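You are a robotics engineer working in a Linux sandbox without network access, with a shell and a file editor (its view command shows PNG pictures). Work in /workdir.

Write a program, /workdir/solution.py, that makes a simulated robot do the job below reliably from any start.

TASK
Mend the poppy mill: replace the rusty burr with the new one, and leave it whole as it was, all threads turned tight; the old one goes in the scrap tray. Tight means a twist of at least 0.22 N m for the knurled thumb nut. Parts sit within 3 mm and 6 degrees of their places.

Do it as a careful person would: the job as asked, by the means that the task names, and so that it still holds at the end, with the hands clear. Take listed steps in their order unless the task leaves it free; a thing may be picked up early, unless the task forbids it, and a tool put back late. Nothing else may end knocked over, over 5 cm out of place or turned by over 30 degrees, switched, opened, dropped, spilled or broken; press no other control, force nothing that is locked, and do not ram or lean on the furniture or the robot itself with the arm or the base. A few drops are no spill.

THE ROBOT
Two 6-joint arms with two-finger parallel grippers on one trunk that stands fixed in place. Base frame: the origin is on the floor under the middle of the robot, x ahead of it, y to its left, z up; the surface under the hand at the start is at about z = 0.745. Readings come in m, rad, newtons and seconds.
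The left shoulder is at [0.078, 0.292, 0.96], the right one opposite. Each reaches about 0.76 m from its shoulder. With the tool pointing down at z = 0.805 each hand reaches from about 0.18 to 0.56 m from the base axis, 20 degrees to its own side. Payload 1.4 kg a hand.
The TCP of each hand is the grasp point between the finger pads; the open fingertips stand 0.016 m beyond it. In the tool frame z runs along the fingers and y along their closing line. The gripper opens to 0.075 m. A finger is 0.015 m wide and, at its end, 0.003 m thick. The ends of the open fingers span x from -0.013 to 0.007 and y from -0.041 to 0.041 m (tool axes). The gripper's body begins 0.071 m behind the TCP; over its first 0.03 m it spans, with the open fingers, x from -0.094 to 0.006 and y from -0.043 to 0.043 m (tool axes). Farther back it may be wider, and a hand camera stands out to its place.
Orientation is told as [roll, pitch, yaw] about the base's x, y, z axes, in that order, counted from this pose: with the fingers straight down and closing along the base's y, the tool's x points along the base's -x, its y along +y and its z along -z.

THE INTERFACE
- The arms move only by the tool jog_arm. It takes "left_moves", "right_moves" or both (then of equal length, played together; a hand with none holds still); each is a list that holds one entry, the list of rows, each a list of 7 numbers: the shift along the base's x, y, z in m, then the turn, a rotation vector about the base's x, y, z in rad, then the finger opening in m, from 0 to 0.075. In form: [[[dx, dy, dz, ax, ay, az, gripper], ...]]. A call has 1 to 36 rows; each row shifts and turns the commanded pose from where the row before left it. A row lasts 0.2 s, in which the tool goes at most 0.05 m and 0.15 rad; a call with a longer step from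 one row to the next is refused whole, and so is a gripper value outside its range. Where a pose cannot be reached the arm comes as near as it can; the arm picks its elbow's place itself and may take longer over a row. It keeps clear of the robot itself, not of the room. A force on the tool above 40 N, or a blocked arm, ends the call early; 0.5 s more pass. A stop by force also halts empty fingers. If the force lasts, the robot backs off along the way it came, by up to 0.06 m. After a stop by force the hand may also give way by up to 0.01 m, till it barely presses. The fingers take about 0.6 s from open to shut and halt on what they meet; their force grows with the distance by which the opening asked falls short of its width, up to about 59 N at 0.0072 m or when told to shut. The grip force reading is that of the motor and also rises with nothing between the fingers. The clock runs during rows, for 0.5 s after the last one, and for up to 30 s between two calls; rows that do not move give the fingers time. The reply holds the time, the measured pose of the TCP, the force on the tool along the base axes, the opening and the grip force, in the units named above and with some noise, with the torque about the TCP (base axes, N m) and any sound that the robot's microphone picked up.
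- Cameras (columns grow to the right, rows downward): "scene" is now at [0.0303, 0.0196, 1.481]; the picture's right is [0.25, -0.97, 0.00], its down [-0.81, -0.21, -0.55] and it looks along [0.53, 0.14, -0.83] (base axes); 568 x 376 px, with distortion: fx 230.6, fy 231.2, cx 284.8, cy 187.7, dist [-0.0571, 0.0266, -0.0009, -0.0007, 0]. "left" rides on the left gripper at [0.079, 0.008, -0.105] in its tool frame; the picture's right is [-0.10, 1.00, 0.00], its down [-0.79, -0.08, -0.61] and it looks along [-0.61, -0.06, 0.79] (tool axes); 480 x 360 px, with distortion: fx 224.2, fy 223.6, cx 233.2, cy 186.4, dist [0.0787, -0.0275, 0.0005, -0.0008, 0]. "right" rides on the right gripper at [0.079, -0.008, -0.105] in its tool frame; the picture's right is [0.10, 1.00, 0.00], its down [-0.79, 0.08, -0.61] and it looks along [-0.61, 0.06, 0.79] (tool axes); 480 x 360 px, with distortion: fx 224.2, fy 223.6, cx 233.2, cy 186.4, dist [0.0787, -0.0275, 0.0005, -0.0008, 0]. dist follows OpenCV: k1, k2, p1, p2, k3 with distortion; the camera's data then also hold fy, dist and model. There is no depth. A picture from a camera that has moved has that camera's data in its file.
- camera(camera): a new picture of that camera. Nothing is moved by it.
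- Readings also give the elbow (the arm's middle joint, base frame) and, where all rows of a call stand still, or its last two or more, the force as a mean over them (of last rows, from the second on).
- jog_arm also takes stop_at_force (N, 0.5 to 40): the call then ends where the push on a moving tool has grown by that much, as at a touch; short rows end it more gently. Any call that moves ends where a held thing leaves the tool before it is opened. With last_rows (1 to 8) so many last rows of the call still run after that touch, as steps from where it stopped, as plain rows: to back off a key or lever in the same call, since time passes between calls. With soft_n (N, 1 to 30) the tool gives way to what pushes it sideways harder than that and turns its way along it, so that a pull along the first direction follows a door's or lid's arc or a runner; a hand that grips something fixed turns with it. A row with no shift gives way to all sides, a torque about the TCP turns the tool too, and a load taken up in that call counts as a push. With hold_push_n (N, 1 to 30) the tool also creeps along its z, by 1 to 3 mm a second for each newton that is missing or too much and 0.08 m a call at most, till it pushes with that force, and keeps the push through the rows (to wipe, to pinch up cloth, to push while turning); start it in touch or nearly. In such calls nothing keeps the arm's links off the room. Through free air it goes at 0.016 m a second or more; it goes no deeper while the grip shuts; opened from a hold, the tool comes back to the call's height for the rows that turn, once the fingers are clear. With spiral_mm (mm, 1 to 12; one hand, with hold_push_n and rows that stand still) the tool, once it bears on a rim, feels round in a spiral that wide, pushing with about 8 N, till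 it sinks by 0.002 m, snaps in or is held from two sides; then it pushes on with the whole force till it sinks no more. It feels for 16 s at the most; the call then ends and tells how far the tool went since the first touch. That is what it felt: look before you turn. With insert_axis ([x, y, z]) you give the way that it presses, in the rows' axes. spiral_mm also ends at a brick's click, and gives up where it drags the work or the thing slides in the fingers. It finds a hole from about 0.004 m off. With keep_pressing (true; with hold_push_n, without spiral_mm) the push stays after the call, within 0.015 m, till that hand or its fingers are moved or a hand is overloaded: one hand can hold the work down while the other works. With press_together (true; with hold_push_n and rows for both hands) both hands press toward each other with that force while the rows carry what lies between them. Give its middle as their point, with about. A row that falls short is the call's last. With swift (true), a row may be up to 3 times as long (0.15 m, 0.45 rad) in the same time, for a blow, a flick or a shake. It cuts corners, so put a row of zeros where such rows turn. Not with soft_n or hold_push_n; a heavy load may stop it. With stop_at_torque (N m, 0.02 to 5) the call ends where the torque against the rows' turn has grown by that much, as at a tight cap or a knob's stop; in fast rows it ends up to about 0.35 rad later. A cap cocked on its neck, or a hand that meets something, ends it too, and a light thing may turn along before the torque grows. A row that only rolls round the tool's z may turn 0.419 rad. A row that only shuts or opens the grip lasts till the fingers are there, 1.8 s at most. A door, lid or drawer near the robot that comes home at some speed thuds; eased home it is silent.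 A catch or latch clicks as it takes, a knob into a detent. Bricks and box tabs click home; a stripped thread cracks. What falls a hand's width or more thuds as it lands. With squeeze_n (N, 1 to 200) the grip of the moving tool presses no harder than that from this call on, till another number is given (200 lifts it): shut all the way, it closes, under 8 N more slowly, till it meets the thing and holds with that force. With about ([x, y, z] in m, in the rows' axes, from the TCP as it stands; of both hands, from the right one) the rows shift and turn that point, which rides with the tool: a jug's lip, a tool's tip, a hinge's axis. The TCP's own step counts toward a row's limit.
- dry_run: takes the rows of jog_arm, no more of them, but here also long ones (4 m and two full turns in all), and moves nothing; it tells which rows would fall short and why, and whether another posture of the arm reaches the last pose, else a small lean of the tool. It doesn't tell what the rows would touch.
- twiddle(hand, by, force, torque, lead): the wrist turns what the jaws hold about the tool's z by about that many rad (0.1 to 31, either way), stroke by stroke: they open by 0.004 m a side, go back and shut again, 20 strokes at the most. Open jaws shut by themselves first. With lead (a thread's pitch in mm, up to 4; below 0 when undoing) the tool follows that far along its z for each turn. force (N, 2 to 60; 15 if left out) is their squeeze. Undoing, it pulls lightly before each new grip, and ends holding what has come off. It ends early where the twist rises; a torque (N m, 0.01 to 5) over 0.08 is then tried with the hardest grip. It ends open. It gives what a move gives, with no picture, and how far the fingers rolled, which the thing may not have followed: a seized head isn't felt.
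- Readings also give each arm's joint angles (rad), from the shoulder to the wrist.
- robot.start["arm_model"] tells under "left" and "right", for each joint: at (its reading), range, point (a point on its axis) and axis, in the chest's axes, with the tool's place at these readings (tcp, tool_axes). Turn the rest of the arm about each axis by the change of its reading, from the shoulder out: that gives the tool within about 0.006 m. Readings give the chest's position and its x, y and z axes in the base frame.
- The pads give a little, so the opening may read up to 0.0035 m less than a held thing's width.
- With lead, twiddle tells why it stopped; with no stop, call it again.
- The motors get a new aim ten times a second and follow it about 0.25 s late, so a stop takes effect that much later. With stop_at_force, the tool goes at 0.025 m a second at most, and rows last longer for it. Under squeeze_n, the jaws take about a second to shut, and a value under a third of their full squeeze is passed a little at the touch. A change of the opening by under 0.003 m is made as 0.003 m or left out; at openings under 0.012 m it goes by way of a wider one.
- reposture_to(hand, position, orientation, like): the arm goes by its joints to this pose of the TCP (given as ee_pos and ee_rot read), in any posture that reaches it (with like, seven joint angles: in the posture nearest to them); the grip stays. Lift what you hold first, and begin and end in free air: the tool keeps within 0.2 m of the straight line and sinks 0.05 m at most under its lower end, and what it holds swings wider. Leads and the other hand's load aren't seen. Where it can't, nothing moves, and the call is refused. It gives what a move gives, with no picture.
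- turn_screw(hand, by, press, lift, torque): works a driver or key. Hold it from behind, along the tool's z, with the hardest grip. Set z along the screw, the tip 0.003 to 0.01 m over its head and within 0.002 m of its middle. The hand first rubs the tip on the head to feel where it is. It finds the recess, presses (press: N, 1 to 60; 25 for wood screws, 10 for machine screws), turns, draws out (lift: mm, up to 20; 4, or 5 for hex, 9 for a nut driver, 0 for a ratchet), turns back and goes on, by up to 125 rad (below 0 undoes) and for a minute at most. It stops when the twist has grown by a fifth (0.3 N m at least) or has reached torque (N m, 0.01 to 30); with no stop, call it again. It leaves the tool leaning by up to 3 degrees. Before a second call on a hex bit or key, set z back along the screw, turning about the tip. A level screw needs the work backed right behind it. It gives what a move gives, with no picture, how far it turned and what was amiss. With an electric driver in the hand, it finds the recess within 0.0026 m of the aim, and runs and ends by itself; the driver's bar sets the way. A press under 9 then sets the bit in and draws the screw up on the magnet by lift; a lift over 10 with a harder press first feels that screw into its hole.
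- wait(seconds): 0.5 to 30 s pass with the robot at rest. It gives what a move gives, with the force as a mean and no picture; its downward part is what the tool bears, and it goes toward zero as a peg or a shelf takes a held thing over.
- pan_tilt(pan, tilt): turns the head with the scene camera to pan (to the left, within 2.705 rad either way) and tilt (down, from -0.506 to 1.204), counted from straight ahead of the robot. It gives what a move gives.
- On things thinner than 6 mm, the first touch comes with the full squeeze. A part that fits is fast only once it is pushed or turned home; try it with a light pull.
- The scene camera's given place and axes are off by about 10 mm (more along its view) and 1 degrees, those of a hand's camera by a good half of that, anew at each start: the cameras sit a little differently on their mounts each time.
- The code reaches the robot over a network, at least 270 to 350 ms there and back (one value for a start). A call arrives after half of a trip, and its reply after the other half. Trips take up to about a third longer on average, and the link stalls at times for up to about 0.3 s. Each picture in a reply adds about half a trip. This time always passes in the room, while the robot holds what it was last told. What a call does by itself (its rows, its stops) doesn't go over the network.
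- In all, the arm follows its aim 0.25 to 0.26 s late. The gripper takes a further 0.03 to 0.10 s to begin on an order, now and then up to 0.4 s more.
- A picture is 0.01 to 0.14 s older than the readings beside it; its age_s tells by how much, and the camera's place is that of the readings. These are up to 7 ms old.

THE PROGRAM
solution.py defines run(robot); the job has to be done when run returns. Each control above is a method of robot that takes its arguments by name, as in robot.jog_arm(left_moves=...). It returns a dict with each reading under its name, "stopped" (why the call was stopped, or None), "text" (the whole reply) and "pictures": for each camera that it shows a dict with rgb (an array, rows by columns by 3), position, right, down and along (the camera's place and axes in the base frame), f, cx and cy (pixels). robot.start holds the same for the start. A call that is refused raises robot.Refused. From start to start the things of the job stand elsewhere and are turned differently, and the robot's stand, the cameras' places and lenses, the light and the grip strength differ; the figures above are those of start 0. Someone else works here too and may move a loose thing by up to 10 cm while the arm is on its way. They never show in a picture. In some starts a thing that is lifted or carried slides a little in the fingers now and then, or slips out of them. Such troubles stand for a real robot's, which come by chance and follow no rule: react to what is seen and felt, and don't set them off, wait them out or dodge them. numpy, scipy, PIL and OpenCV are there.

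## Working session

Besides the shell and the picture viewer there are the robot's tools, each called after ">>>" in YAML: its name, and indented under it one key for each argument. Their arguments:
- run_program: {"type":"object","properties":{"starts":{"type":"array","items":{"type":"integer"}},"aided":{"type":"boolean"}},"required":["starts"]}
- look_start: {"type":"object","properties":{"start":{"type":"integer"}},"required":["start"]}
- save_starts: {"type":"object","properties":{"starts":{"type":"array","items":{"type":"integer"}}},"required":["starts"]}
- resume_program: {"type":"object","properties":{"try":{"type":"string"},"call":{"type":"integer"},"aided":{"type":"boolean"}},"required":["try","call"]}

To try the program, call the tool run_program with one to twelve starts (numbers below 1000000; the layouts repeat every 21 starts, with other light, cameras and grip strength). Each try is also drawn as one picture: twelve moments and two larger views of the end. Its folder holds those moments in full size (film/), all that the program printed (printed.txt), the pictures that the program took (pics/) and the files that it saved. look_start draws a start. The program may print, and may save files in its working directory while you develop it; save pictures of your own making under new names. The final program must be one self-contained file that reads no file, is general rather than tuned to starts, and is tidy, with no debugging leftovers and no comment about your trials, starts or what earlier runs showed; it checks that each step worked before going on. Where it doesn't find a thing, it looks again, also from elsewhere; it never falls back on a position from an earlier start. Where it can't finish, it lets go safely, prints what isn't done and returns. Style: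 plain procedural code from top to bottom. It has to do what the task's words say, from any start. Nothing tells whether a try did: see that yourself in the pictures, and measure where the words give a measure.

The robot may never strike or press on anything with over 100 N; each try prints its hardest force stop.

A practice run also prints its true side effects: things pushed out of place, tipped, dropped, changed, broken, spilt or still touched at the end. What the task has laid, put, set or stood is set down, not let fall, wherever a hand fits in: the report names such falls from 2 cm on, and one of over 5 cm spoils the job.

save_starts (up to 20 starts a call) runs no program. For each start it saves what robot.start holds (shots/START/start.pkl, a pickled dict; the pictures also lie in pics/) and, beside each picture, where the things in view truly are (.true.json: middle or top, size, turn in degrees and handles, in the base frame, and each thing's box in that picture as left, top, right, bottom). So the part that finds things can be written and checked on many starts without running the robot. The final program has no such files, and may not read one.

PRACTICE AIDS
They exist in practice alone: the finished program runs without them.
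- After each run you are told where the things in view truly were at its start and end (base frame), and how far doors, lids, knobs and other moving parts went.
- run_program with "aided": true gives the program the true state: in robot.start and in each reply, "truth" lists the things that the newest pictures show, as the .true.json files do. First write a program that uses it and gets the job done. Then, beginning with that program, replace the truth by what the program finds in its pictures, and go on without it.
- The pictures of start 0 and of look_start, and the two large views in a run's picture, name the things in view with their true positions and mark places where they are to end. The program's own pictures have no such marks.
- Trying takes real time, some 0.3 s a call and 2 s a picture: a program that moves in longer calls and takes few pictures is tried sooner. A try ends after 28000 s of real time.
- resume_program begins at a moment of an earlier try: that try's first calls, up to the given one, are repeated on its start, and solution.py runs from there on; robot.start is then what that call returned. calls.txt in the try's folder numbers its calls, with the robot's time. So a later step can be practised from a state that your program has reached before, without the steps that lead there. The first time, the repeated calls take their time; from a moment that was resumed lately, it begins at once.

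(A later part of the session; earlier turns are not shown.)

```bash
cd /workdir; cat src/b_vision.py src/c_plan.py
```

```text
# ---------------------------------------------------------------- pictures

def make_view(picture):
    rgb = picture["rgb"].astype(np.float32)
    return SimpleNamespace(rgb=rgb, logs=np.log(rgb + 12), mask=np.zeros(rgb.shape[:2], np.uint8),
                           focus=np.array([picture["f"], picture.get("fy", picture["f"])]),
                           centre=np.array([picture["cx"], picture["cy"]]), dist=picture.get("dist", np.zeros(5)),
                           p=picture["position"] - TABLE * UP,
                           R=axes_of([picture["right"], picture["down"], picture["along"]]))


def pixels(view, points):
    local = (points - view.p) @ view.R
    x, y = np.moveaxis(local[..., :2] / np.maximum(local[..., 2:], MM), -1, 0)
    k1, k2, p1, p2, k3 = view.dist
    r2 = np.minimum(x * x + y * y, 2.2)
    scale = 1 + r2 * (k1 + r2 * (k2 + r2 * k3))
    bent = np.stack([x * scale + 2 * p1 * x * y + p2 * (r2 + 2 * x * x),
                     y * scale + p1 * (r2 + 2 * y * y) + 2 * p2 * x * y], -1)
    return bent * view.focus + view.centre


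def sample(image, uv):
    flat = uv.reshape(len(uv), -1, 2).astype(np.float32)
    values = cv2.remap(image, flat, None, cv2.INTER_LINEAR, borderMode=cv2.BORDER_REPLICATE)
    return values.reshape(uv.shape[:-1] + image.shape[2:])


def covered_by(mask, uv):
    """The mask's value at these pixels; all outside the picture counts as fully covered."""
    u, v = np.moveaxis(np.round(uv).astype(int), -1, 0)
    height, width = mask.shape
    inside = (u > 2) & (v > 2) & (u < width - 3) & (v < height - 3)
    return np.where(inside, mask[v * inside, u * inside], 255)


def paint(mask, view, points, value=255, convex=True):
    if ((points - view.p) @ view.R[:, 2]).min() > 0.002:
        corners = np.round(np.clip(pixels(view, points), -3000, 3000)).astype(np.int32)
        corners = cv2.convexHull(corners) if convex else corners
        cv2.fillPoly(mask, [corners], value)
        cv2.polylines(mask, [corners], True, value, 5)


def altered(original, **changes):
    return SimpleNamespace(**{**vars(original), **changes})


def masked(view, things):
    """The view with these things blanked out."""
    result = altered(view, mask=view.mask.copy())
    for thing in things:
        for middle, band in cones(thing):
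            paint(result.mask, view, thing.p + cone_points(middle, band, thing.power) @ thing.R.T)
    return result


def only(view, thing):
    """The view with all known things but one blanked out."""
    return masked(view, [mill_shape() if other is world.foot else other for other in world.things
                         if other is not thing and other.place in ("table", "hand")
                         and not (other is world.tray and in_tray(thing))])


def look_from_head():
    return make_view(world.robot.camera(camera="scene")["pictures"]["scene"])


def place_view(arm, view):
    view.p, view.R = arm.p + arm.R @ arm.camera_p, arm.R @ arm.camera_R


def look(arm):
    """A picture of the hand's camera with the hand blanked out. The wrist may have crept on since
    the last reading; the camera's stated axes tell by how much."""
    view = make_view(world.robot.camera(camera=arm.name)["pictures"][arm.name])
    _, R, J = forward(arm, arm.q)
    set_joints(arm, arm.q + np.r_[0, 0, 0, solve(J[3:, 3:], turn_of(view.R @ arm.stated_camera_R.T @ R.T))])
    place_view(arm, view)
    finger = subdivide(np.r_[FINGER, FINGER_ROOT, FINGER[:1]], 8)[0]
    for shape in np.split(both_fingers(finger, arm.width), 2) + [subdivide(np.r_[RAIL, RAIL[:1]], 12)[0]]:
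        paint(view.mask, view, arm.p + shape @ arm.R.T, convex=False)
    return view


# ---------------------------------------------------------------- fitting outlines

def trace(view, points, tangents, outward, pivot):
    """Edge points in a picture: pixel, outward normal, and how the pixel moves with a shift of the
    points and a turn about the pivot."""
    uv = pixels(view, points)
    moves = np.stack([pixels(view, points + 1e-5 * axis) - uv for axis in np.eye(3)], -1) / 1e-5
    along = np.einsum("nij,nj->ni", moves, tangents)
    normal = along[:, ::-1] * [1, -1] / (norm(along, axis=1)[:, None] + 1e-12)
    normal *= np.where(np.einsum("ni,nij,nj->n", normal, moves, outward) < 0, -1, 1)[:, None]
    return SimpleNamespace(points=points, uv=uv, normal=normal, tint=np.zeros((len(uv), 3)),
                           slope=np.concatenate([moves, np.cross((points - pivot)[:, None], moves)], -1))


def select(edges, chosen):
    return SimpleNamespace(**{name: values[chosen] for name, values in vars(edges).items()})


def outline(view, thing, change=np.zeros(6)):
    """The edges of a thing that show in a view, after a change of its pose (shift and turn).
    Each has the number of its band; those within the thing's silhouette are flagged as inner."""
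    p, R = thing.p + change[:3], turn(change[3:]) @ thing.R
    eye = (view.p - p) @ R
    open_top = thing.bore is not None and eye[2] > thing.bore[1]
    cover, pieces = np.zeros_like(view.mask), []
    for level, (r0, z0, r1, z1) in enumerate(thing.bands):
        unit = circle(int(np.clip(r1 / (0.55 * MM), 36, 96)), thing.power)
        low, high, tangent = unit * r0 + z0 * UP, unit * r1 + z1 * UP, np.roll(unit, -1, 0) - np.roll(unit, 1, 0)
        paint(cover, view, p + np.r_[low, high] @ R.T, level)
        facing = (np.cross(tangent, high - low) * (eye - low)).sum(1)
        near = facing > 0
        walls = np.flatnonzero(near != np.roll(near, 1))
        walls -= np.abs(facing[walls - 1]) < np.abs(facing[walls])
        low_rim, high_rim = near == (eye[2] > z0), near != (eye[2] > z1)
        if level == 0 or r0 > thing.bands[level - 1, 2] + MM or z0 > thing.bands[level - 1, 3] + MM:
            pieces.append((low[low_rim], tangent[low_rim], level, False))
        pieces.append((high[high_rim], tangent[high_rim], level, False))
        pieces += [(*subdivide(np.array([low[i], high[i]]), int((z1 - z0) / (3 * MM))), level, False) for i in walls]
        if open_top and not (thing.bands[level + 1:, 0] > r1 - MM).any():
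            pieces.append((high[near], tangent[near], level, True))
    for middle, band in thing.extras:
        paint(cover, view, p + cone_points(middle, band) @ R.T, int(np.searchsorted(thing.bands[:, 3], band[1])))
    if open_top:
        pieces.append((circle(12) * thing.bore[0] + thing.bore[1] * UP, np.cross(UP, circle(12)), level, True))
    points, tangents = (np.concatenate([piece[i] for piece in pieces]) for i in (0, 1))
    edges = trace(view, p + points @ R.T, tangents @ R.T, (points - thing.bands[0, 1::2].mean() * UP) @ R.T, p)
    edges.level, edges.inner = (np.concatenate([[piece[i]] * len(piece[0]) for piece in pieces]) for i in (2, 3))
    edges.inner = edges.inner > 0
    edges.shown = covered_by(np.maximum(cover, view.mask), edges.uv) <= edges.level
    return edges


def edge_strength(steps, tint):
    """A step in colour counts along the edge's tint, or by its size where the edge has none."""
    return np.where(tint.any(-1), np.maximum((steps * tint).sum(-1), 0), norm(steps, axis=-1))


def find_edges(view, edges, window):
    """How far along its normal the best edge lies from each point, and how strong that edge is."""
    offsets = np.arange(-window - 1.5, window + 1.6, 0.5)
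    beside = np.array([-1.0, 0.0, 1.0])[:, None] * (edges.normal[:, ::-1] * [-1, 1])[:, None, None]
    across = offsets[:, None, None] * edges.normal[:, None, None]
    profile = sample(view.rgb, edges.uv[:, None, None] + across + beside).mean(2)
    strength, offsets = edge_strength(profile[:, 4:] - profile[:, :-4], edges.tint[:, None]), offsets[3:-3]
    before, here, after = strength[:, :-2], strength[:, 1:-1], strength[:, 2:]
    score = ((here >= before) & (here > after)) * here * np.exp(-0.5 * (offsets / window) ** 2)
    best = np.arange(len(score)), score.argmax(1)
    bend = np.minimum(before[best] - 2 * here[best] + after[best], -1e-6)
    return offsets[best[1]] + 0.25 * (before[best] - after[best]) / bend, here[best] * (score[best] > 0)


def refine(view, edges_at, doubt, change, windows):
    """Draw edges onto those of the picture. Gives the change of pose, the doubt left in it, and
    the share of the edges that the picture bears out."""
    doubt_left, share = doubt, 0.0
    for window in windows:
        edges = edges_at(change)
        if len(edges.uv) < 8:
            return change, doubt, 0.0
        offset, strength = find_edges(view, edges, window)
        slope = np.einsum("ni,nij->nj", edges.normal, edges.slope)
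        found = strength > np.where(edges.tint.any(1), 8, 14)
        offset = np.where(found, offset, 0) + slope @ change
        for _ in range(4):
            miss = offset - slope @ change
            weights = found / (1 + (4 * miss / window) ** 2) / 0.5 ** 2
            doubt_left = inv(inv(doubt) + slope.T @ (weights[:, None] * slope))
            change = doubt_left @ slope.T @ (weights * offset)
        share = np.mean(found & (np.abs(offset - slope @ change) < 1))
    return change, doubt_left, share


def scatter(view, edges, doubt):
    """The change of pose, among many within the doubt, that puts most points on edges."""
    random = np.random.default_rng(0)
    root, best = np.linalg.cholesky(doubt), np.zeros(6)
    for spread, gap in ((1.3, 2.0), (0.5, 1.5), (0.2, 1.0)) if len(edges.uv) else ():
        trials = best + spread * np.r_[np.zeros((1, 6)), random.normal(size=(700, 6))]
        uv = edges.uv + np.einsum("nij,tj->tni", edges.slope, trials @ root.T)
        steps = sample(view.rgb, uv + gap * edges.normal) - sample(view.rgb, uv - gap * edges.normal)
        score = np.tanh(edge_strength(steps, edges.tint) / 60).mean(1) - 0.003 * (trials ** 2).sum(1)
        best = trials[score.argmax()]
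    return root @ best


def fit(view, thing, doubt):
    """Fit a thing whose pose is nearly known. Gives the share of edges seen, with place and axes."""
    def edges_at(change):
        edges = outline(view, thing, change)
        return select(edges, edges.shown)

    change, _, share = refine(view, edges_at, doubt, scatter(view, edges_at(np.zeros(6)), doubt), (3, 2, 2))
    return share, thing.p + change[:3], turn(change[3:]) @ thing.R


def sweep(view, thing, reach):
    """Slide a thing's silhouette over the table, within a reach in x and y.
    Gives the best score, which is at most 1, with its place and axes."""
    pixel = norm(thing.p - view.p) / view.focus[0]
    gap = max(1.5, 0.14 * thing.bands[:, 2].max() / pixel)
    xs, ys = (np.linspace(-r, r, 2 * int(r / (0.7 * gap * pixel)) + 3) for r in np.ones(2) * reach)
    tone = cv2.GaussianBlur(view.logs @ thing.hue, (0, 0), gap / 3)
    best = -1.0, thing.p, thing.R
    for yaw in np.arange(0, 90, 90 if thing.power == 2 else 10) * DEG:
        edges = outline(view, thing, np.r_[0, 0, 0, yaw * UP])
        edges = select(edges, ~edges.inner & (edges.level < 2))
        for x in xs:
            shifts = np.c_[np.full(len(ys), x), ys, np.zeros(len(ys))]
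            uv = pixels(view, edges.points + shifts[:, None])
            contrast = sample(tone, uv + gap * edges.normal) - sample(tone, uv - gap * edges.normal)
            shown = covered_by(view.mask, uv) == 0
            score = (np.tanh(np.maximum(contrast, -0.3)) * shown).sum(1) / np.maximum(shown.sum(1), 0.55 * len(edges.uv))
            if score.max() > best[0]:
                best = score.max(), thing.p + shifts[score.argmax()], turn(yaw * UP) @ thing.R
    return best


def measure_yaw(view, thing, span):
    """Turn a thing about its axis, by up to the span, to where its marks lie on edges.
    Gives how well they stand out there, or 0 if they do not."""
    points, tangents = thing.marks
    angles = np.arange(-np.pi, np.pi, DEG)
    scores = []
    for angle in angles:
        R = thing.R @ turn(angle * UP)
        edges = trace(view, thing.p + points @ R.T, tangents @ R.T, points, thing.p)
        steps = sample(view.rgb, edges.uv + edges.normal) - sample(view.rgb, edges.uv - edges.normal)
        shown = covered_by(view.mask, edges.uv) == 0
        scores.append((np.tanh(norm(steps, axis=1) / 70) * shown).sum() / max(shown.sum(), 0.5 * len(shown)))
    scores = np.array(scores) - np.median(scores)
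    best = np.where(np.abs(angles) <= span, scores, -1).argmax()
    if scores[best] < 0.12:
        return 0.0
    around = np.arange(-6, 7)
    weights = np.maximum(scores[(best + around) % len(scores)] - 0.6 * scores[best], 0)
    thing.R = thing.R @ turn((angles[best] + np.average(around, weights=weights) * DEG) * UP)
    return scores[best]


# ---------------------------------------------------------------- what the pictures tell

def calibrate_camera(arm):
    """Find how the hand's camera truly sits by the outline of the open fingers."""
    view = look(arm)
    view.p, view.R = arm.camera_p, arm.camera_R
    points, tangents = (values[3:] for values in subdivide(FINGER, 6))
    points, tangents = both_fingers(points, arm.width), np.r_[tangents, tangents * [1, -1, 1]]

    def edges_at(change):
        moved = view.p + change[:3] + (points - view.p) @ turn(change[3:]).T
        edges = trace(view, moved, tangents, tangents, view.p)
        along = pixels(view, moved + 0.01 * tangents) - edges.uv
        edges.normal = along[:, ::-1] * [1, -1] * np.sign(points[:, 1:2]) / norm(along, axis=1)[:, None]
        edges.tint[:] = 0.58
        return edges

    edges = edges_at(np.zeros(6))
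    tone = cv2.GaussianBlur(view.logs.mean(2), (0, 0), 2.0)
    shifts = np.mgrid[-16:17, -10:11, -18:19:2].reshape(3, -1).T * MM @ view.R.T
    uv = pixels(view, points + shifts[:, None])
    score = np.clip(sample(tone, uv + edges.normal) - sample(tone, uv - edges.normal), -0.05, 0.15).mean(1)
    doubt = np.diag(np.repeat([0.01, 0.008], 3) ** 2)
    change, _, share = refine(view, edges_at, doubt, np.r_[shifts[score.argmax()], 0, 0, 0], (5, 3, 2, 2))
    if share > 0.6:
        back = turn(-change[3:])
        arm.camera_p, arm.camera_R = arm.camera_p - back @ change[:3], back @ arm.camera_R
    return share > 0.6


def forget_remainder(arm):
    """What was learnt of the arm's errors near one posture fades as the arm leaves that posture."""
    fade = np.ones(len(arm.errors))
    fade[REMAINDER] = 0.0 if arm.checked_at is None else np.exp(-norm(arm.q - arm.checked_at) / 0.6)
    arm.errors = arm.errors * fade
    arm.doubt = arm.doubt * np.outer(fade, fade) + np.diag((1 - fade ** 2) * (ERROR_SPREAD * (2.5 if arm.part else 1)) ** 2)
    set_joints(arm, arm.q)


def fit_upright(view, thing, shape, doubt, rough, rough_doubt):
    """Fit a thing from a rough start. The foot and the tray have strong edges within their outline,
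    so where the fit is poor it is tried again from one that goes by their hue alone."""
    plain = thing in (world.foot, world.tray)

    def edges_at(change, levels=99):
        edges = outline(view, shape, change)
        edges.tint[edges.level == 0] = plain * thing.hue / norm(thing.hue)
        return select(edges, edges.shown & (edges.level < levels) & ((edges.level != 1) | (not plain)))

    def fit_from(start, doubt_left, *_):
        return refine(view, edges_at, doubt, start + scatter(view, edges_at(start), 2 * doubt_left), (3, 2, 2))

    fits, rim = [fit_from(rough, rough_doubt)], edges_at(rough, 1)
    if plain and len(rim.uv) and fits[0][2] < 0.9:
        tone = view.logs @ thing.hue
        tone = np.clip(tone - np.median(sample(tone, rim.uv + 12 * rim.normal)), -0.9, 0)
        for image in (view.rgb, tone[..., None] * 30 * thing.hue):
            fits.append(fit_from(*refine(altered(view, rgb=image), lambda change: edges_at(change, 1), doubt, rough, (10, 5, 3))))
    return max(fits, key=lambda result: result[2])


def on_board(view, thing):
    """Whether a thing is seen against the blue of the spares board rather than against wood."""
    edges = outline(view, thing)
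    edges = select(edges, edges.shown & ~edges.inner)
    return len(edges.uv) > 0 and np.percentile(sample(view.logs, edges.uv + 4 * edges.normal) @ [1, 0, -1], 30) < -0.03


def sight(arm, view, thing, reach=0.0):
    """Find a thing that stands on the table, where it was or within a reach of that. The fit
    corrects both the thing's place and the arm's errors. Tells whether the thing was seen."""
    forget_remainder(arm)
    place_view(arm, view)
    clear = only(view, thing)
    slopes = -error_slopes(arm)
    slopes[:3] += np.cross(slopes[3:].T, thing.p - arm.p).T
    arm_doubt = slopes @ arm.doubt @ slopes.T
    span = reach + 3 * np.sqrt(arm_doubt[0, 0] + arm_doubt[1, 1] + thing.doubt ** 2) + 0.004
    score, p, R = sweep(clear, altered(thing, hue=RUST_ON_RED) if in_tray(thing) else thing, span)
    if score < (0.35 if norm(p - thing.p) < 0.012 else 0.55):
        return False
    if thing is world.new and on_board(clear, altered(thing, p=p)) != (thing.p[2] > 0):
        thing.p = np.r_[thing.p[:2], BOARD_FLOOR - thing.p[2]]
        _, p, R = sweep(clear, thing, span + 0.01)

    across = np.c_[np.linalg.svd([p - view.p])[2][1:], np.zeros((2, 3))]
    offset, blur = across[:, :3] @ (p - thing.p), (0.1 * thing.bands[0, 0] + 0.7 * MM) ** 2 * np.eye(2)
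    own = np.diag(np.square([thing.doubt, thing.doubt, 0.1 * thing.doubt, 0, 0, 5 * DEG * (thing.power > 2)]) + 1e-10)
    if reach and offset @ solve(across @ (arm_doubt + own) @ across.T + blur, offset) > 16:
        own[0, 0] = own[1, 1] = reach ** 2
    doubt = arm_doubt + own
    gain = doubt @ across.T @ inv(across @ doubt @ across.T + blur)
    shape = mill_shape() if thing is world.foot else altered(thing, R=R)
    change, doubt_left, share = fit_upright(clear, thing, shape, doubt, gain @ offset, doubt - gain @ across @ doubt)
    if share < 0.55 or change @ solve(doubt, change) > 60:
        return False

    gain = arm.doubt @ slopes.T @ inv(doubt)
    arm.errors = arm.errors + gain @ change
    arm.doubt = arm.doubt - gain @ (doubt - doubt_left) @ gain.T
    arm.checked_at = arm.q
    set_joints(arm, arm.q)
    place_view(arm, view)
    moved = own @ solve(doubt, change)
    thing.p, thing.R, thing.doubt = thing.p + moved[:3] * [1, 1, 0], turn(moved[5] * UP) @ R, min(thing.doubt, 3 * MM)
    move_mill(world.foot.p)
    return True


def sight_tipped(view, part, reach):
    """Whether a part is seen fallen over, within a reach of where it was. Which end of a part on its side
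    is the top cannot be seen, so that end is taken for it which points more the way the top did."""
    clear = only(view, part)
    doubt = np.diag(np.square([5 * MM, 5 * MM, MM, DEG, DEG, 8 * DEG]))

    def fit_resting(shape, yaw, tilt):
        p, R = resting(part, part.p, yaw, tilt)
        score, p, _ = sweep(clear, altered(shape, p=p, R=R), reach)
        share, place, R = fit(clear, altered(shape, p=p, R=R), doubt) if score > 0.5 else (0.0, p, R)
        return share, np.r_[place[:2], p[2]], resting(part, p, yaw_of(R), tilt)[1]

    fits = [fit_resting(part, yaw_of(part.R) + extra * DEG, tilt) for tilt in part.tilts
            for extra in range(-170, 180, 20) if abs(extra) <= 90 or abs(np.cos(tilt)) > 0.2]
    share, p, R = max(fits, key=lambda result: result[0])
    if share < max(0.62, fit_resting(altered(part, extras=[]), 0.0, 0.0)[0] + 0.06):
        return False
    part.p, part.R, part.doubt = p, R, 5 * MM
    return True


def shows_bore(view, part):
    """Whether the middle of a part's upper face is much darker than the rest of that face."""
    middle, rest = (np.median(sample(view.logs, pixels(view, part.p + circle(12) * radius + part.bands[-1, 3] * UP)))
                    for radius in (2 * MM, 6.3 * MM))
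    return middle < rest - 0.25


def sight_held(arm, view):
    """Measure how the held part sits between the fingers. A new place is taken only if it explains
    the picture better, a new tilt only if much better. The crank's weight can swing the hopper far
    round. Tells whether the part was seen."""
    part = arm.part
    closing, axis = arm.R[:, 1], part.R[:, 2]
    axes = np.kron(np.eye(2), np.c_[np.cross(closing, axis), closing, axis])
    roll = 1.5 if part.extras else 0.1

    def fit_within(shift, tilt, swing=0.0):
        spread = np.array([shift * MM, min(shift, 0.6 + roll / 2) * MM, shift * MM / 2, min(tilt, roll) * DEG, tilt * DEG, 0.1 * DEG])
        R = part.R @ turn([0, swing * DEG, 0])
        swung = altered(part, p=part.p + part.bands[:2, 3].max() * (axis - R[:, 2]), R=R)
        return fit(view, swung, axes @ np.diag(spread ** 2) @ axes.T)

    share, p, R = fit_within(2.5, roll)
    if arm.hold_share and fit_within(0.02, 0.02)[0] > max(arm.hold_share - 0.15, share - 0.08):
        return True
    if share < max(0.72 if part.extras else 0.55, arm.hold_share - 0.2):
        others = [fit_within(7.0, 6.0, swing) for swing in ((0, 15, 30, 45, 60) if part.extras else (0,))]
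        share, p, R = max([(share, p, R)] + [other for other in others if other[0] > share + 0.15], key=lambda result: result[0])
    if share < max(0.55, arm.hold_share - 0.25):
        return False
    arm.hold_p, arm.hold_R, arm.hold_share = arm.R.T @ (p - arm.p), arm.R.T @ R, share
    set_joints(arm, arm.q)
    return True


# ---------------------------------------------------------------- choosing attitudes and spots

def obstacles(ignored):
    """Upright cylinders (x, y, radius, top) round all that stands on the table but the ignored
    things. Of an ignored mill the crank's knob still counts."""
    solids = [(thing, cones(thing)) for thing in world.things
              if thing.place == "table" and thing is not world.foot and thing not in ignored]
    mill = mill_shape()
    solids.append((mill, mill.extras[-1:] if world.foot in ignored else cones(mill)))
    rows = [[*(thing.p + thing.R @ middle)[:2], max(r0, r1) * (1 if thing.power == 2 else 1.35), thing.p[2] + top]
            for thing, parts in solids for middle, (r0, _, r1, top) in parts]
    return np.array(rows + [[*world.board[:2], 0.115, 0.012]] * (world.new not in ignored)).reshape(-1, 4)


def clearance(points, cylinders):
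    beside = norm(points[:, None, :2] - cylinders[:, :2], axis=2) - cylinders[:, 2]
    return np.maximum(beside, points[:, 2:] - cylinders[:, 3]).min(initial=1.0)


def opening_for(part):
    return min(part.width + 0.022, WIDE_OPEN)


def hand_points(opening):
    return np.r_[BODY, both_fingers(subdivide(np.r_[FINGER, FINGER_ROOT], 3)[0], opening)]


def room_to_body(arm, q, hand):
    """How far the hand is from the robot's own stand and shoulder, as the robot reckons it."""
    p, R, _ = forward(arm, q)
    points = p + (GRIP_POINT + hand) @ R.T
    in_front = points[:, 0] - np.where(points[:, 2] < STAND_TOP, STAND_FRONT, SHOULDER_FRONT)
    beside = norm((points - arm.point[1])[:, :2], axis=1) - SHOULDER_RADIUS
    return min(in_front.min(), beside.min()) - world.body_margin


def attitudes(arm, part, place, choices, on_mill=False):
    """Those of the choices (yaw, lean) in which the hand can take a part at a place and lift it
    straight up without touching anything else, roomy ones first. More room is asked for where the
    part is yet to be laid, as it may come to lie a little off."""
    spare = 0.0 if on_mill or place is part.p else 0.008
    cylinders = obstacles([part, world.foot] if on_mill else [part])
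    hand = hand_points(opening_for(part))
    p = grip_of(part) if place is part.p else place + part.grip * UP
    top = (AXLE_TOP + 0.009 if on_mill else 0.09) + part.grip
    cramped = []
    for yaw, lean in choices:
        R = attitude(yaw, lean)
        if abs(wrap(yaw - bearing(arm, p))) > 120 * DEG or clearance(p + hand @ R.T, cylinders) < 0.006 + spare:
            continue
        q, room_above = joints_for(arm, np.r_[p[:2], top], R)
        q, room = joints_for(arm, p, R, q) if room_above > 0 else (q, 0.0)
        if room_to_body(arm, q, hand) < spare:
            continue
        room = min(room, room_above) - 5 * spare
        if room > 0.1:
            yield yaw, lean
        elif room > 0.01:
            cramped.append((-room, yaw, lean))
    for _, yaw, lean in sorted(cramped):
        yield yaw, lean


def first(options, what):
    for option in options:
        return option
    raise Trouble(f"there is no way to {what}")


def sideways(arm, p, leans):
    """Choices with the hand turned across the arm, where it reaches far although it leans back."""
    yaws = (95, 100, 104, 107, 110, 112, 114, 85, 70, -95, -104, -110, 50, -70, 25, -50, 0, -25)
    return [(bearing(arm, p) + yaw * DEG, lean) for lean in leans for yaw in yaws]


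def ahead(arm, p, leans):
    yaws = (0, 15, -15, 30, -30, 50, -50, 70, -70, 90, -90, 110, -110)
    return [(bearing(arm, p) + yaw * DEG, lean) for yaw in yaws for lean in leans]


def astride(crank_yaw):
    """Choices with the crank between the fingers and the hand leaning clear of its knob."""
    ways = ((0, 0), (180, 0), (0, 8), (180, 8), (180, -10), (0, 15), (180, 15), (180, -20), (0, 22), (0, 28), (180, -28))
    return [(crank_yaw + (side + skew) * DEG, lean * DEG) for skew in (0, 10, -10, 22, -22) for side, lean in ways]


def mill_attitude(part):
    """The hopper is held with the crank between the fingers. For all else the hand leans back, so
    that the axle passes in front of it and the camera looks down along the axle."""
    arm, place = world.left, world.foot.p + part.seat * UP
    choices = sideways(arm, place, np.array([-20, -26]) * DEG)
    if part is world.hopper:
        choices = astride(yaw_of(part.R if part.place == "mill" else world.runner.R))
    return first(attitudes(arm, part, place, choices, True), f"reach the {part.name} on the mill")


def free_spots(part, near):
    """Places on the bare table in front of the mill with room for a part and the fingers, nearest first.
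    The tall hopper stays out of the hand's way at the mill, and all stays off the spot for the right hand."""
    cylinders = obstacles([])
    if part is not world.old and world.old.place == "mill":
        cylinders = np.r_[cylinders, [[*world.handover[:2], 0.11 if part.extras else 0.04, 1]]]
    if part.extras:
        cylinders = np.r_[cylinders, [[*world.foot.p[:2], 0.15, 1]]]
    spots = np.mgrid[0.26:0.43:0.02, -0.16:0.47:0.02, 0:1].reshape(3, -1).T
    spots = spots[np.argsort(norm(spots - near, axis=1))]
    return [spot for spot in spots if clearance(spot[None] - UP, cylinders) > part.width / 2 + 0.04]


def gaze(arm, target, yaw, lean, height):
    """Bring the hand to where its camera sees a point just short of the finger tips, or as near
    to that as the arm reaches. The yaw is counted from the arm's own direction."""
    out = bearing(arm, target)
    R = attitude(out + yaw, lean)
    beside = np.array([0.018, 0.0, 0.0])
    ray = R @ (beside - arm.camera_p)
    p = target - R @ beside
    p = p + ray * (height - p[2]) / ray[2]
    hand, cylinders = hand_points(WIDE_OPEN), obstacles([])
    for shift in sorted(np.arange(-0.4, 0.15, 0.01), key=abs):
        place = p + shift * heading(out)
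        while clearance(place + hand @ R.T, cylinders) < 0.012:
            place = place + 0.01 * UP
        q, room = joints_for(arm, place, R)
        if room > 0.05 and room_to_body(arm, q, hand) > 0.01:
            return travel(arm, place, R)
    raise Trouble(f"the {arm.name} hand finds no place to look from")


def rest(arm):
    travel(arm, np.array([0.24, 0.47 * arm.side, 0.22]), attitude(0.6 * arm.side, 0.1))
```

```bash
cd /workdir; sed -n 1,420p src/d_steps.py
```

```text
# ---------------------------------------------------------------- finding things

def find_from_head(things):
    for pan, tilt in ((0.1, 0.95), (0.45, 0.9), (-0.3, 0.9), (0.1, 0.75)):
        read(world.robot.pan_tilt(pan=pan, tilt=tilt))
        view = look_from_head()
        for thing in things:
            thing.p = np.array([0.45, 0.05, BOARD_FLOOR * (thing is world.new)])
            score, thing.p, thing.R = sweep(view, thing, (0.21, 0.48))
            if score > 0.55:
                things = [other for other in things if other is not thing]
        if not things:
            return
    raise Trouble("the " + " and the ".join(thing.name for thing in things) + " cannot be found")


def calibrate(arm, thing, height, angles):
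    """Look at a thing from several sides (yaw, lean) to learn the arm's errors. Gives the views."""
    views, mounted = [], False
    for number, (yaw, lean) in enumerate(angles * 2):
        gaze(arm, thing.p + 0.25 * height * UP, yaw * DEG * arm.side, lean * DEG, height + (0 if views else 0.035))
        mounted = mounted or calibrate_camera(arm)
        if mounted:
            view = look(arm)
            views += [view] * sight(arm, view, thing, 0.12 * (number > len(views)))
        if len(views) == len(angles):
            return views
    raise Trouble(f"the {arm.name} camera does not make out the {thing.name}")


def find_crank(views):
    sightings = [(measure_yaw(view, world.hopper, np.pi), yaw_of(world.hopper.R)) for view in views]
    score, yaw = max(sightings)
    if not score:
        raise Trouble("the crank cannot be made out")
    world.hopper.R = turn(yaw * UP)


def check_mill(arm):
    """A picture that shows the mill where it stood, taken from where the hand is."""
    for _ in range(2):
        view = look(arm)
        if arm.part:
            sight_held(arm, view)
        if sight(arm, view, world.foot):
            world.foot.doubt = 0.0
            return view
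    world.foot.doubt = 0.01
    raise Trouble("the mill is not seen where it stood")


def find_on_table(arm, thing):
    """Look for a thing from where the hand is, then from above and from other sides."""
    for yaw, lean, reach in ((None, None, 0.02), (0, 5, 0.12), (60, 0, 0.12), (-60, 0, 0.2)):
        if yaw is not None:
            gaze(arm, thing.p, yaw * DEG, lean * DEG, 0.21)
        view = look(arm)
        if sight(arm, view, thing, reach):
            return view
    if thing.seat and not in_tray(thing):
        thing.place = "lost"
    raise Trouble(f"the {thing.name} cannot be found")


# ---------------------------------------------------------------- taking and leaving parts

def grasp(arm, part):
    """Shut the fingers on a part, which settles between them. Tells whether they hold it, and
    not so deep that they could have caught the part under it as well."""
    set_fingers(arm, 0.0)
    deep = part.place == "mill" and arm.p[2] < part.p[2] + part.grip - 0.0028
    if deep or not -0.0045 < arm.width - part.width < 0.0008:
        set_fingers(arm, opening_for(part))
        return False
    closing, axis = arm.R[:, 1], part.R[:, 2]
    R = turn(np.cross(closing, axis) * (closing @ axis)) @ part.R
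    middle = arm.R.T @ (part.p + part.grip * axis - arm.p) * [1, 0, 1]
    arm.hold_R = arm.R.T @ R
    arm.hold_p = middle - part.grip * arm.hold_R[:, 2]
    arm.part, arm.hold_share, arm.checked_at, part.place, part.holder = part, 0.0, None, "hand", arm
    set_joints(arm, arm.q)
    return True


def release(arm, place, p):
    """Ease off first, or the hand would shoot on when the fingers open."""
    set_fingers(arm, 0.0)
    part, arm.part, arm.load, arm.checked_at = arm.part, None, 0.0, None
    part.place, part.p, part.R, part.doubt = place, p, turn(yaw_of(part.R) * UP), 3 * MM
    world.stack += [part] * (place == "mill")
    set_fingers(arm, opening_for(part))


def held_pose(arm, place, yaw):
    """The hand's pose, at a given yaw, that has the held part upright at a place."""
    R = turn((yaw + yaw_of(arm.part.R) - yaw_of(arm.R)) * UP) @ arm.hold_R.T
    return place - R @ arm.hold_p, R


def held_lean(arm):
    axis = arm.hold_R[:, 2]
    return np.arctan2(-axis[0], -axis[2])


def lay(arm, place, yaw):
    """Lower the held part until it bears on what is under it, and let go."""
    part, (p, R) = arm.part, held_pose(arm, place, yaw)
    if norm(part.p - place) > 0.02 or norm(turn_of(R @ arm.R.T)) > 0.2:
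        travel(arm, p + 0.012 * UP, R)
    go(arm, p - MM * UP, R, step=0.008, push=2.5)
    press(arm, 7)
    release(arm, "table", np.r_[part.p[:2], place[2]])
    go(arm, arm.p + (part.bands[-1, 3] - part.grip + 0.03) * UP, arm.R)


def set_down(arm, place, yaw):
    """Lay the held part down and see that it lies there."""
    part = arm.part
    lay(arm, place, yaw)
    find_on_table(arm, part)


def laying(arm, spot, lean):
    """Choices for the hand that sets down a part held at a lean."""
    return sideways(arm, spot, [lean])[:3] if lean < -12 * DEG else ahead(arm, spot, [lean])


def parking(arm, part, near):
    """Spots and yaws at which the held part can be set down."""
    for spot in free_spots(part, near):
        for yaw, _ in attitudes(arm, part, spot, laying(arm, spot, held_lean(arm))):
            if not part.extras or norm(spot + 0.07 * heading(yaw + yaw_of(part.R) - yaw_of(arm.R)) - world.foot.p) > 0.2:
                yield spot, yaw


def any_attitude(arm, part):
    """Attitudes in which a part can be taken as it lies, only to lay it somewhere else."""
    choices = [choice for leans in ((26, 32), (12, 0, -15), (40, -22, -30)) for choice in ahead(arm, part.p, np.array(leans) * DEG)]
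    return attitudes(arm, part, part.p, astride(yaw_of(part.R)) if part.extras else choices)


def pick_up(arm, part, choose):
    """Take a part from the table in an attitude that choose() gives for it as it lies. On the spares
    board the fingers stay above its rim, and higher still with each try. Tells whether there was an attitude."""
    rise = 0.0015
    for _ in range(6):
        choice = next(choose(), None)
        if choice is None:
            return False
        aimed_at, aimed_yaw, R = part.p, yaw_of(part.R), attitude(*choice)
        hover = grip_of(part) + (part.bands[-1, 3] - part.grip + 0.03) * UP
        travel(arm, hover, R)
        view = find_on_table(arm, part)
        if part.marks is not None:
            R_known = part.R
            measure_yaw(view, part, np.pi if part.extras else np.pi / 2)
            if part.extras and abs(wrap(yaw_of(part.R) - aimed_yaw)) < 7 * DEG:
                part.R = R_known
        if norm(part.p - aimed_at) > 0.015 or abs(wrap(yaw_of(part.R) - aimed_yaw)) > 6 * DEG:
            continue
        if norm(arm.p - hover) > 0.03:
            travel(arm, hover, R)
        arm.opening = opening_for(part)
        boarded = part is world.new and part.p[2] > 0
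        reach_down(arm, grip_of(part) + rise * boarded * UP, R, 2 * MM if boarded or abs(choice[1]) > 35 * DEG else 5 * MM)
        if grasp(arm, part):
            go(arm, arm.p + 0.015 * UP, arm.R, step=0.01, free=False)
            return True
        rise = min(rise + 0.0015, 0.004)
    raise Trouble(f"the {part.name} cannot be picked up")


# ---------------------------------------------------------------- taking the mill apart

def above_seat(part):
    return world.foot.p + min(part.p[2] + part.grip + 0.03, AXLE_TOP + 0.012 + part.grip) * UP


def grip_on_mill(part):
    """Grip the topmost part of the mill. Gives the yaw at which the hand can lift it."""
    arm = world.left
    yaw, lean = mill_attitude(part)
    for _ in range(4):
        travel(arm, above_seat(part), attitude(yaw, lean))
        view = check_mill(arm)
        if part.marks is not None and not part.extras:
            measure_yaw(view, part, np.pi / 2)
        arm.opening = opening_for(part)
        go_exactly(arm, part.p + part.grip * UP, attitude(yaw, lean), 2 * MM, step=0.015)
        if grasp(arm, part):
            world.stack.pop()
            return yaw
    if part.holder:
        world.stack.pop().place = "lost"
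    raise Trouble(f"the {part.name} cannot be gripped")


def loosen(part):
    """Raise the gripped part a little, pulling harder by steps. Tells whether it came."""
    arm, height = world.left, part.p[2]
    pose = held_pose(arm, world.foot.p + (height + 0.008) * UP, yaw_of(arm.R))
    for pull in (12, 18) if part is world.cap else (4, 8, 12):
        go(arm, *pose, step=0.004, push=-pull)
        if part.p[2] < height + 0.005 and pull > 4:
            rock(arm, -pull)
        if part.p[2] > height + 0.005:
            return True
    return False


def pull_off(part):
    """Lift the topmost part off the axle. Tells whether it came; if not, it is let go again."""
    arm, place, untouched = world.left, part.p, part.holder is None
    yaw = grip_on_mill(part)
    if untouched:
        note_yaws(part)
    if not loosen(part):
        release(arm, "mill", place)
        return False
    lift_clear(part, yaw)
    check_mill(arm)
    return True


def lift_clear(part, yaw):
    arm = world.left
    for pull in (0, 3, 7, 18 if part is world.cap else 9):
        go(arm, *held_pose(arm, world.foot.p + (AXLE_TOP + 0.009) * UP, yaw), step=0.015, push=-pull, free=False)
        if part.p[2] > AXLE_TOP + 0.002:
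            return
    raise Trouble(f"the {part.name} does not come off")


def note_yaws(part):
    """A part on the mill tells how its pins or holes have turned its neighbour. The runner's pins
    show that more exactly than the hopper's loose crank."""
    if part is world.hopper:
        world.hopper_yaw, world.runner.R = yaw_of(part.R), turn(yaw_of(part.R) * UP)
    if part is world.runner:
        play = wrap(yaw_of(part.R) - world.hopper_yaw, np.pi)
        world.hopper.R = turn(play * (abs(play) < 10 * DEG) * UP) @ world.hopper.R
        world.hopper_yaw = yaw_of(part.R)
    if part is world.old:
        world.foot.R = turn(yaw_of(part.R) * UP)


def park(part, near):
    arm = world.left
    set_down(arm, *first(parking(arm, part, near), f"park the {part.name}"))


def nut_strokes():
    """The yaws between which the hand can swing round the nut, and the lean that this takes."""
    arm, p = world.left, world.foot.p + 0.142 * UP
    out = bearing(arm, p)
    options = ((out - span * DEG, out + span * DEG, lean * DEG)
               for room in (0.22, 0.12, 0.03) for span in (105, 90, 75, 60, 45) for lean in (0, 8, 14, 20, 26, 32)
               if all(joints_for(arm, p + rise * UP, attitude(out + share * span * DEG, lean * DEG))[1] > room
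                      for share, rise in ((1, 0), (-1, 0), (0, 0.03), (0.5, 0), (-0.5, 0))))
    return first(options, "turn the nut")


def swing(arm, p, yaw, lean, swing_step, **options):
    """Turn the hand about an upright axis through a point."""
    out = bearing(arm, p)
    path = [arm.q]
    for share in np.linspace(0, 1, 13)[1:]:
        between = (1 - share) * (out + wrap(yaw_of(arm.R) - out)) + share * yaw
        path.append(joints_for(arm, p, attitude(between, lean), path[-1])[0])
    drive(arm, pace(arm, path, 0.06, swing_step), swift=True, **options)


def grip_nut(yaw, lean):
    """Swing the open hand to a yaw and shut it on the nut. The hand aims off by as much as it
    missed the nut before."""
    arm, nut = world.left, world.nut
    p = nut.p + NUT_GRIP * UP
    set_fingers(arm, 0.062)
    if abs(wrap(yaw - yaw_of(arm.R))) > 0.1:
        swing(arm, p + world.nut_aim, yaw, lean, 0.42, free=False)
        world.nut_aim = np.clip(world.nut_aim + 0.8 * (p - arm.p), -0.008, 0.008)
    if norm(p - arm.p) > 0.003:
        go_exactly(arm, p, attitude(yaw, lean), 0.002)
    set_fingers(arm, 0.0)
    if abs(arm.width - nut.width) > 0.004:
        raise Trouble("the nut is not between the fingers")


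def reach_nut(lean):
    arm = world.left
    R = attitude(bearing(arm, world.nut.p), lean)
    travel(arm, world.foot.p + 0.17 * UP, R)
    check_mill(arm)
    arm.opening = 0.062
    go(arm, world.nut.p + NUT_GRIP * UP, R, step=0.015)
    world.nut_aim = np.zeros(3)


def unscrew():
    """Turn the nut a little past the end of its thread. On the last stroke the hand pulls lightly,
    as a freed nut that sinks back onto the thread locks there."""
    arm, nut = world.left, world.nut
    low, high, lean = nut_strokes()
    reach_nut(lean)
    turns = (loose_seat(nut) - nut.p[2]) / PITCH + 0.25
    strokes = int(np.ceil(2 * np.pi * turns / (high - low)))
    for pull in [0.0] * (strokes - 1) + [0.004]:
        grip_nut(low, lean)
        nut.p = np.r_[nut.p[:2], min(nut.p[2] + PITCH * turns / strokes, loose_seat(nut))]
        swing(arm, nut.p + (NUT_GRIP + pull) * UP, low + 2 * np.pi * turns / strokes, lean, 0.3, free=False)
    set_fingers(arm, opening_for(nut))


def take_off(part):
    """Take the topmost part off the mill and leave it on the table."""
    if part.place == "mill":
        if part is world.nut and part.p[2] < loose_seat(part) - 1e-6:
            unscrew()
        if not pull_off(part):
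            if part is world.nut:
                part.p = part.p - 0.25 * PITCH * UP
            raise Trouble(f"the {part.name} does not come loose")
    if part.place == "hand" and part is world.old:
        set_down(world.left, *first(handover_spots(), "hand over the rusty burr"))
    if part.place == "hand":
        park(part, world.foot.p - 0.12 * heading(bearing(world.left, world.foot.p)))


# ---------------------------------------------------------------- the rusty burr

def tray_attitude(leans, spare):
    """An attitude in which the right hand reaches over the scrap tray with a length to spare."""
    arm = world.right
    p = world.tray.p + 0.06 * UP + spare * heading(bearing(arm, world.tray.p))
    return first((choice for choice in ahead(arm, p, leans) if joints_for(arm, p, attitude(*choice))[1] > 0.03),
                 "reach the scrap tray")


def tray_lean():
    return tray_attitude(np.array([24, 30, 36, 42]) * DEG, 0.025)[1]


def handover_spots():
    """Spots, with the left hand's yaw, where that hand can leave the rusty burr and the right one can take it."""
    left, right = world.left, world.right
    left_lean, right_lean = held_lean(left) if left.part else -20 * DEG, tray_lean()
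    for spot in free_spots(world.old, world.handover):
        if any(attitudes(right, world.old, spot, ahead(right, spot, [right_lean]))):
            for yaw, _ in attitudes(left, world.old, spot, laying(left, spot, left_lean)):
                yield spot, yaw


def take_over_rusty_burr():
    """Get the rusty burr into the right hand. Where that cannot reach it, the left one brings it nearer."""
    left, right, burr = world.left, world.right, world.old
    for _ in range(2):
        rest(left)
        calibrate(right, burr, 0.09, [(0, 10), (-30, 25)])
        gaze(right, world.tray.p, 0, 20 * DEG, 0.12)
        find_on_table(right, world.tray)
        if pick_up(right, burr, lambda: attitudes(right, burr, burr.p, ahead(right, burr.p, [tray_lean()]))):
            sight_held(right, look(right))
            return
        rest(right)
        if pick_up(left, burr, lambda: any_attitude(left, burr)):
            set_down(left, *first(handover_spots(), "hand over the rusty burr"))
    raise Trouble("the right hand cannot reach the rusty burr")


def scrap_rusty_burr():
    arm, burr, tray = world.right, world.old, world.tray
    if not in_tray(burr):
        take_over_rusty_burr()
        for _ in range(4):
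            aimed_at, yaw = tray.p, tray_attitude([held_lean(arm)], 0.0)[0]
            travel(arm, *held_pose(arm, tray.p + 0.045 * UP, yaw))
            find_on_table(arm, tray)
            if norm(tray.p - aimed_at) < 0.015:
                break
        go_exactly(arm, *held_pose(arm, tray.p + 0.016 * UP, yaw), 1.5 * MM, step=0.02)
        set_down(arm, tray.p + TRAY_FLOOR * UP, yaw)
    if not in_tray(burr):
        raise Trouble("the rusty burr is not in the scrap tray")
    burr.place = "tray"
    rest(arm)


# ---------------------------------------------------------------- building the mill up

def keyed_yaw(part):
    """The yaw that a part has to have on the mill, and the turn after which it looks the same."""
    if part is world.new:
        return yaw_of(world.foot.R), np.pi
    if part is world.runner:
        return world.crank_yaw, np.pi
    if part is world.hopper:
        return yaw_of(world.runner.R), 2 * np.pi
    return None


def fetch(part, yaw, lean):
    """Pick a part up so that it suits the mill with the hand in the given attitude. Where it
    cannot be taken like that as it lies, first lay it somewhere better."""
    arm, key = world.left, keyed_yaw(part)

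    def suitable():
        choices = sideways(arm, part.p, [lean])
        if key:
            choices = [(yaw + yaw_of(part.R) - key[0] + extra + slack * DEG, lean)
                       for slack in (0, 5, -5) for extra in np.arange(0, 6, key[1])]
            choices.sort(key=lambda choice: wrap(choice[0] - bearing(arm, part.p)) < 0)
        return attitudes(arm, part, part.p, choices if part.p[0] < 0.46 else [])

    def better_spots():
        for spot in free_spots(part, part.p):
            for next_yaw, _ in attitudes(arm, part, spot, sideways(arm, spot, [lean])[:2]):
                choices = ahead(arm, spot, [held_lean(arm)])
                if key:
```

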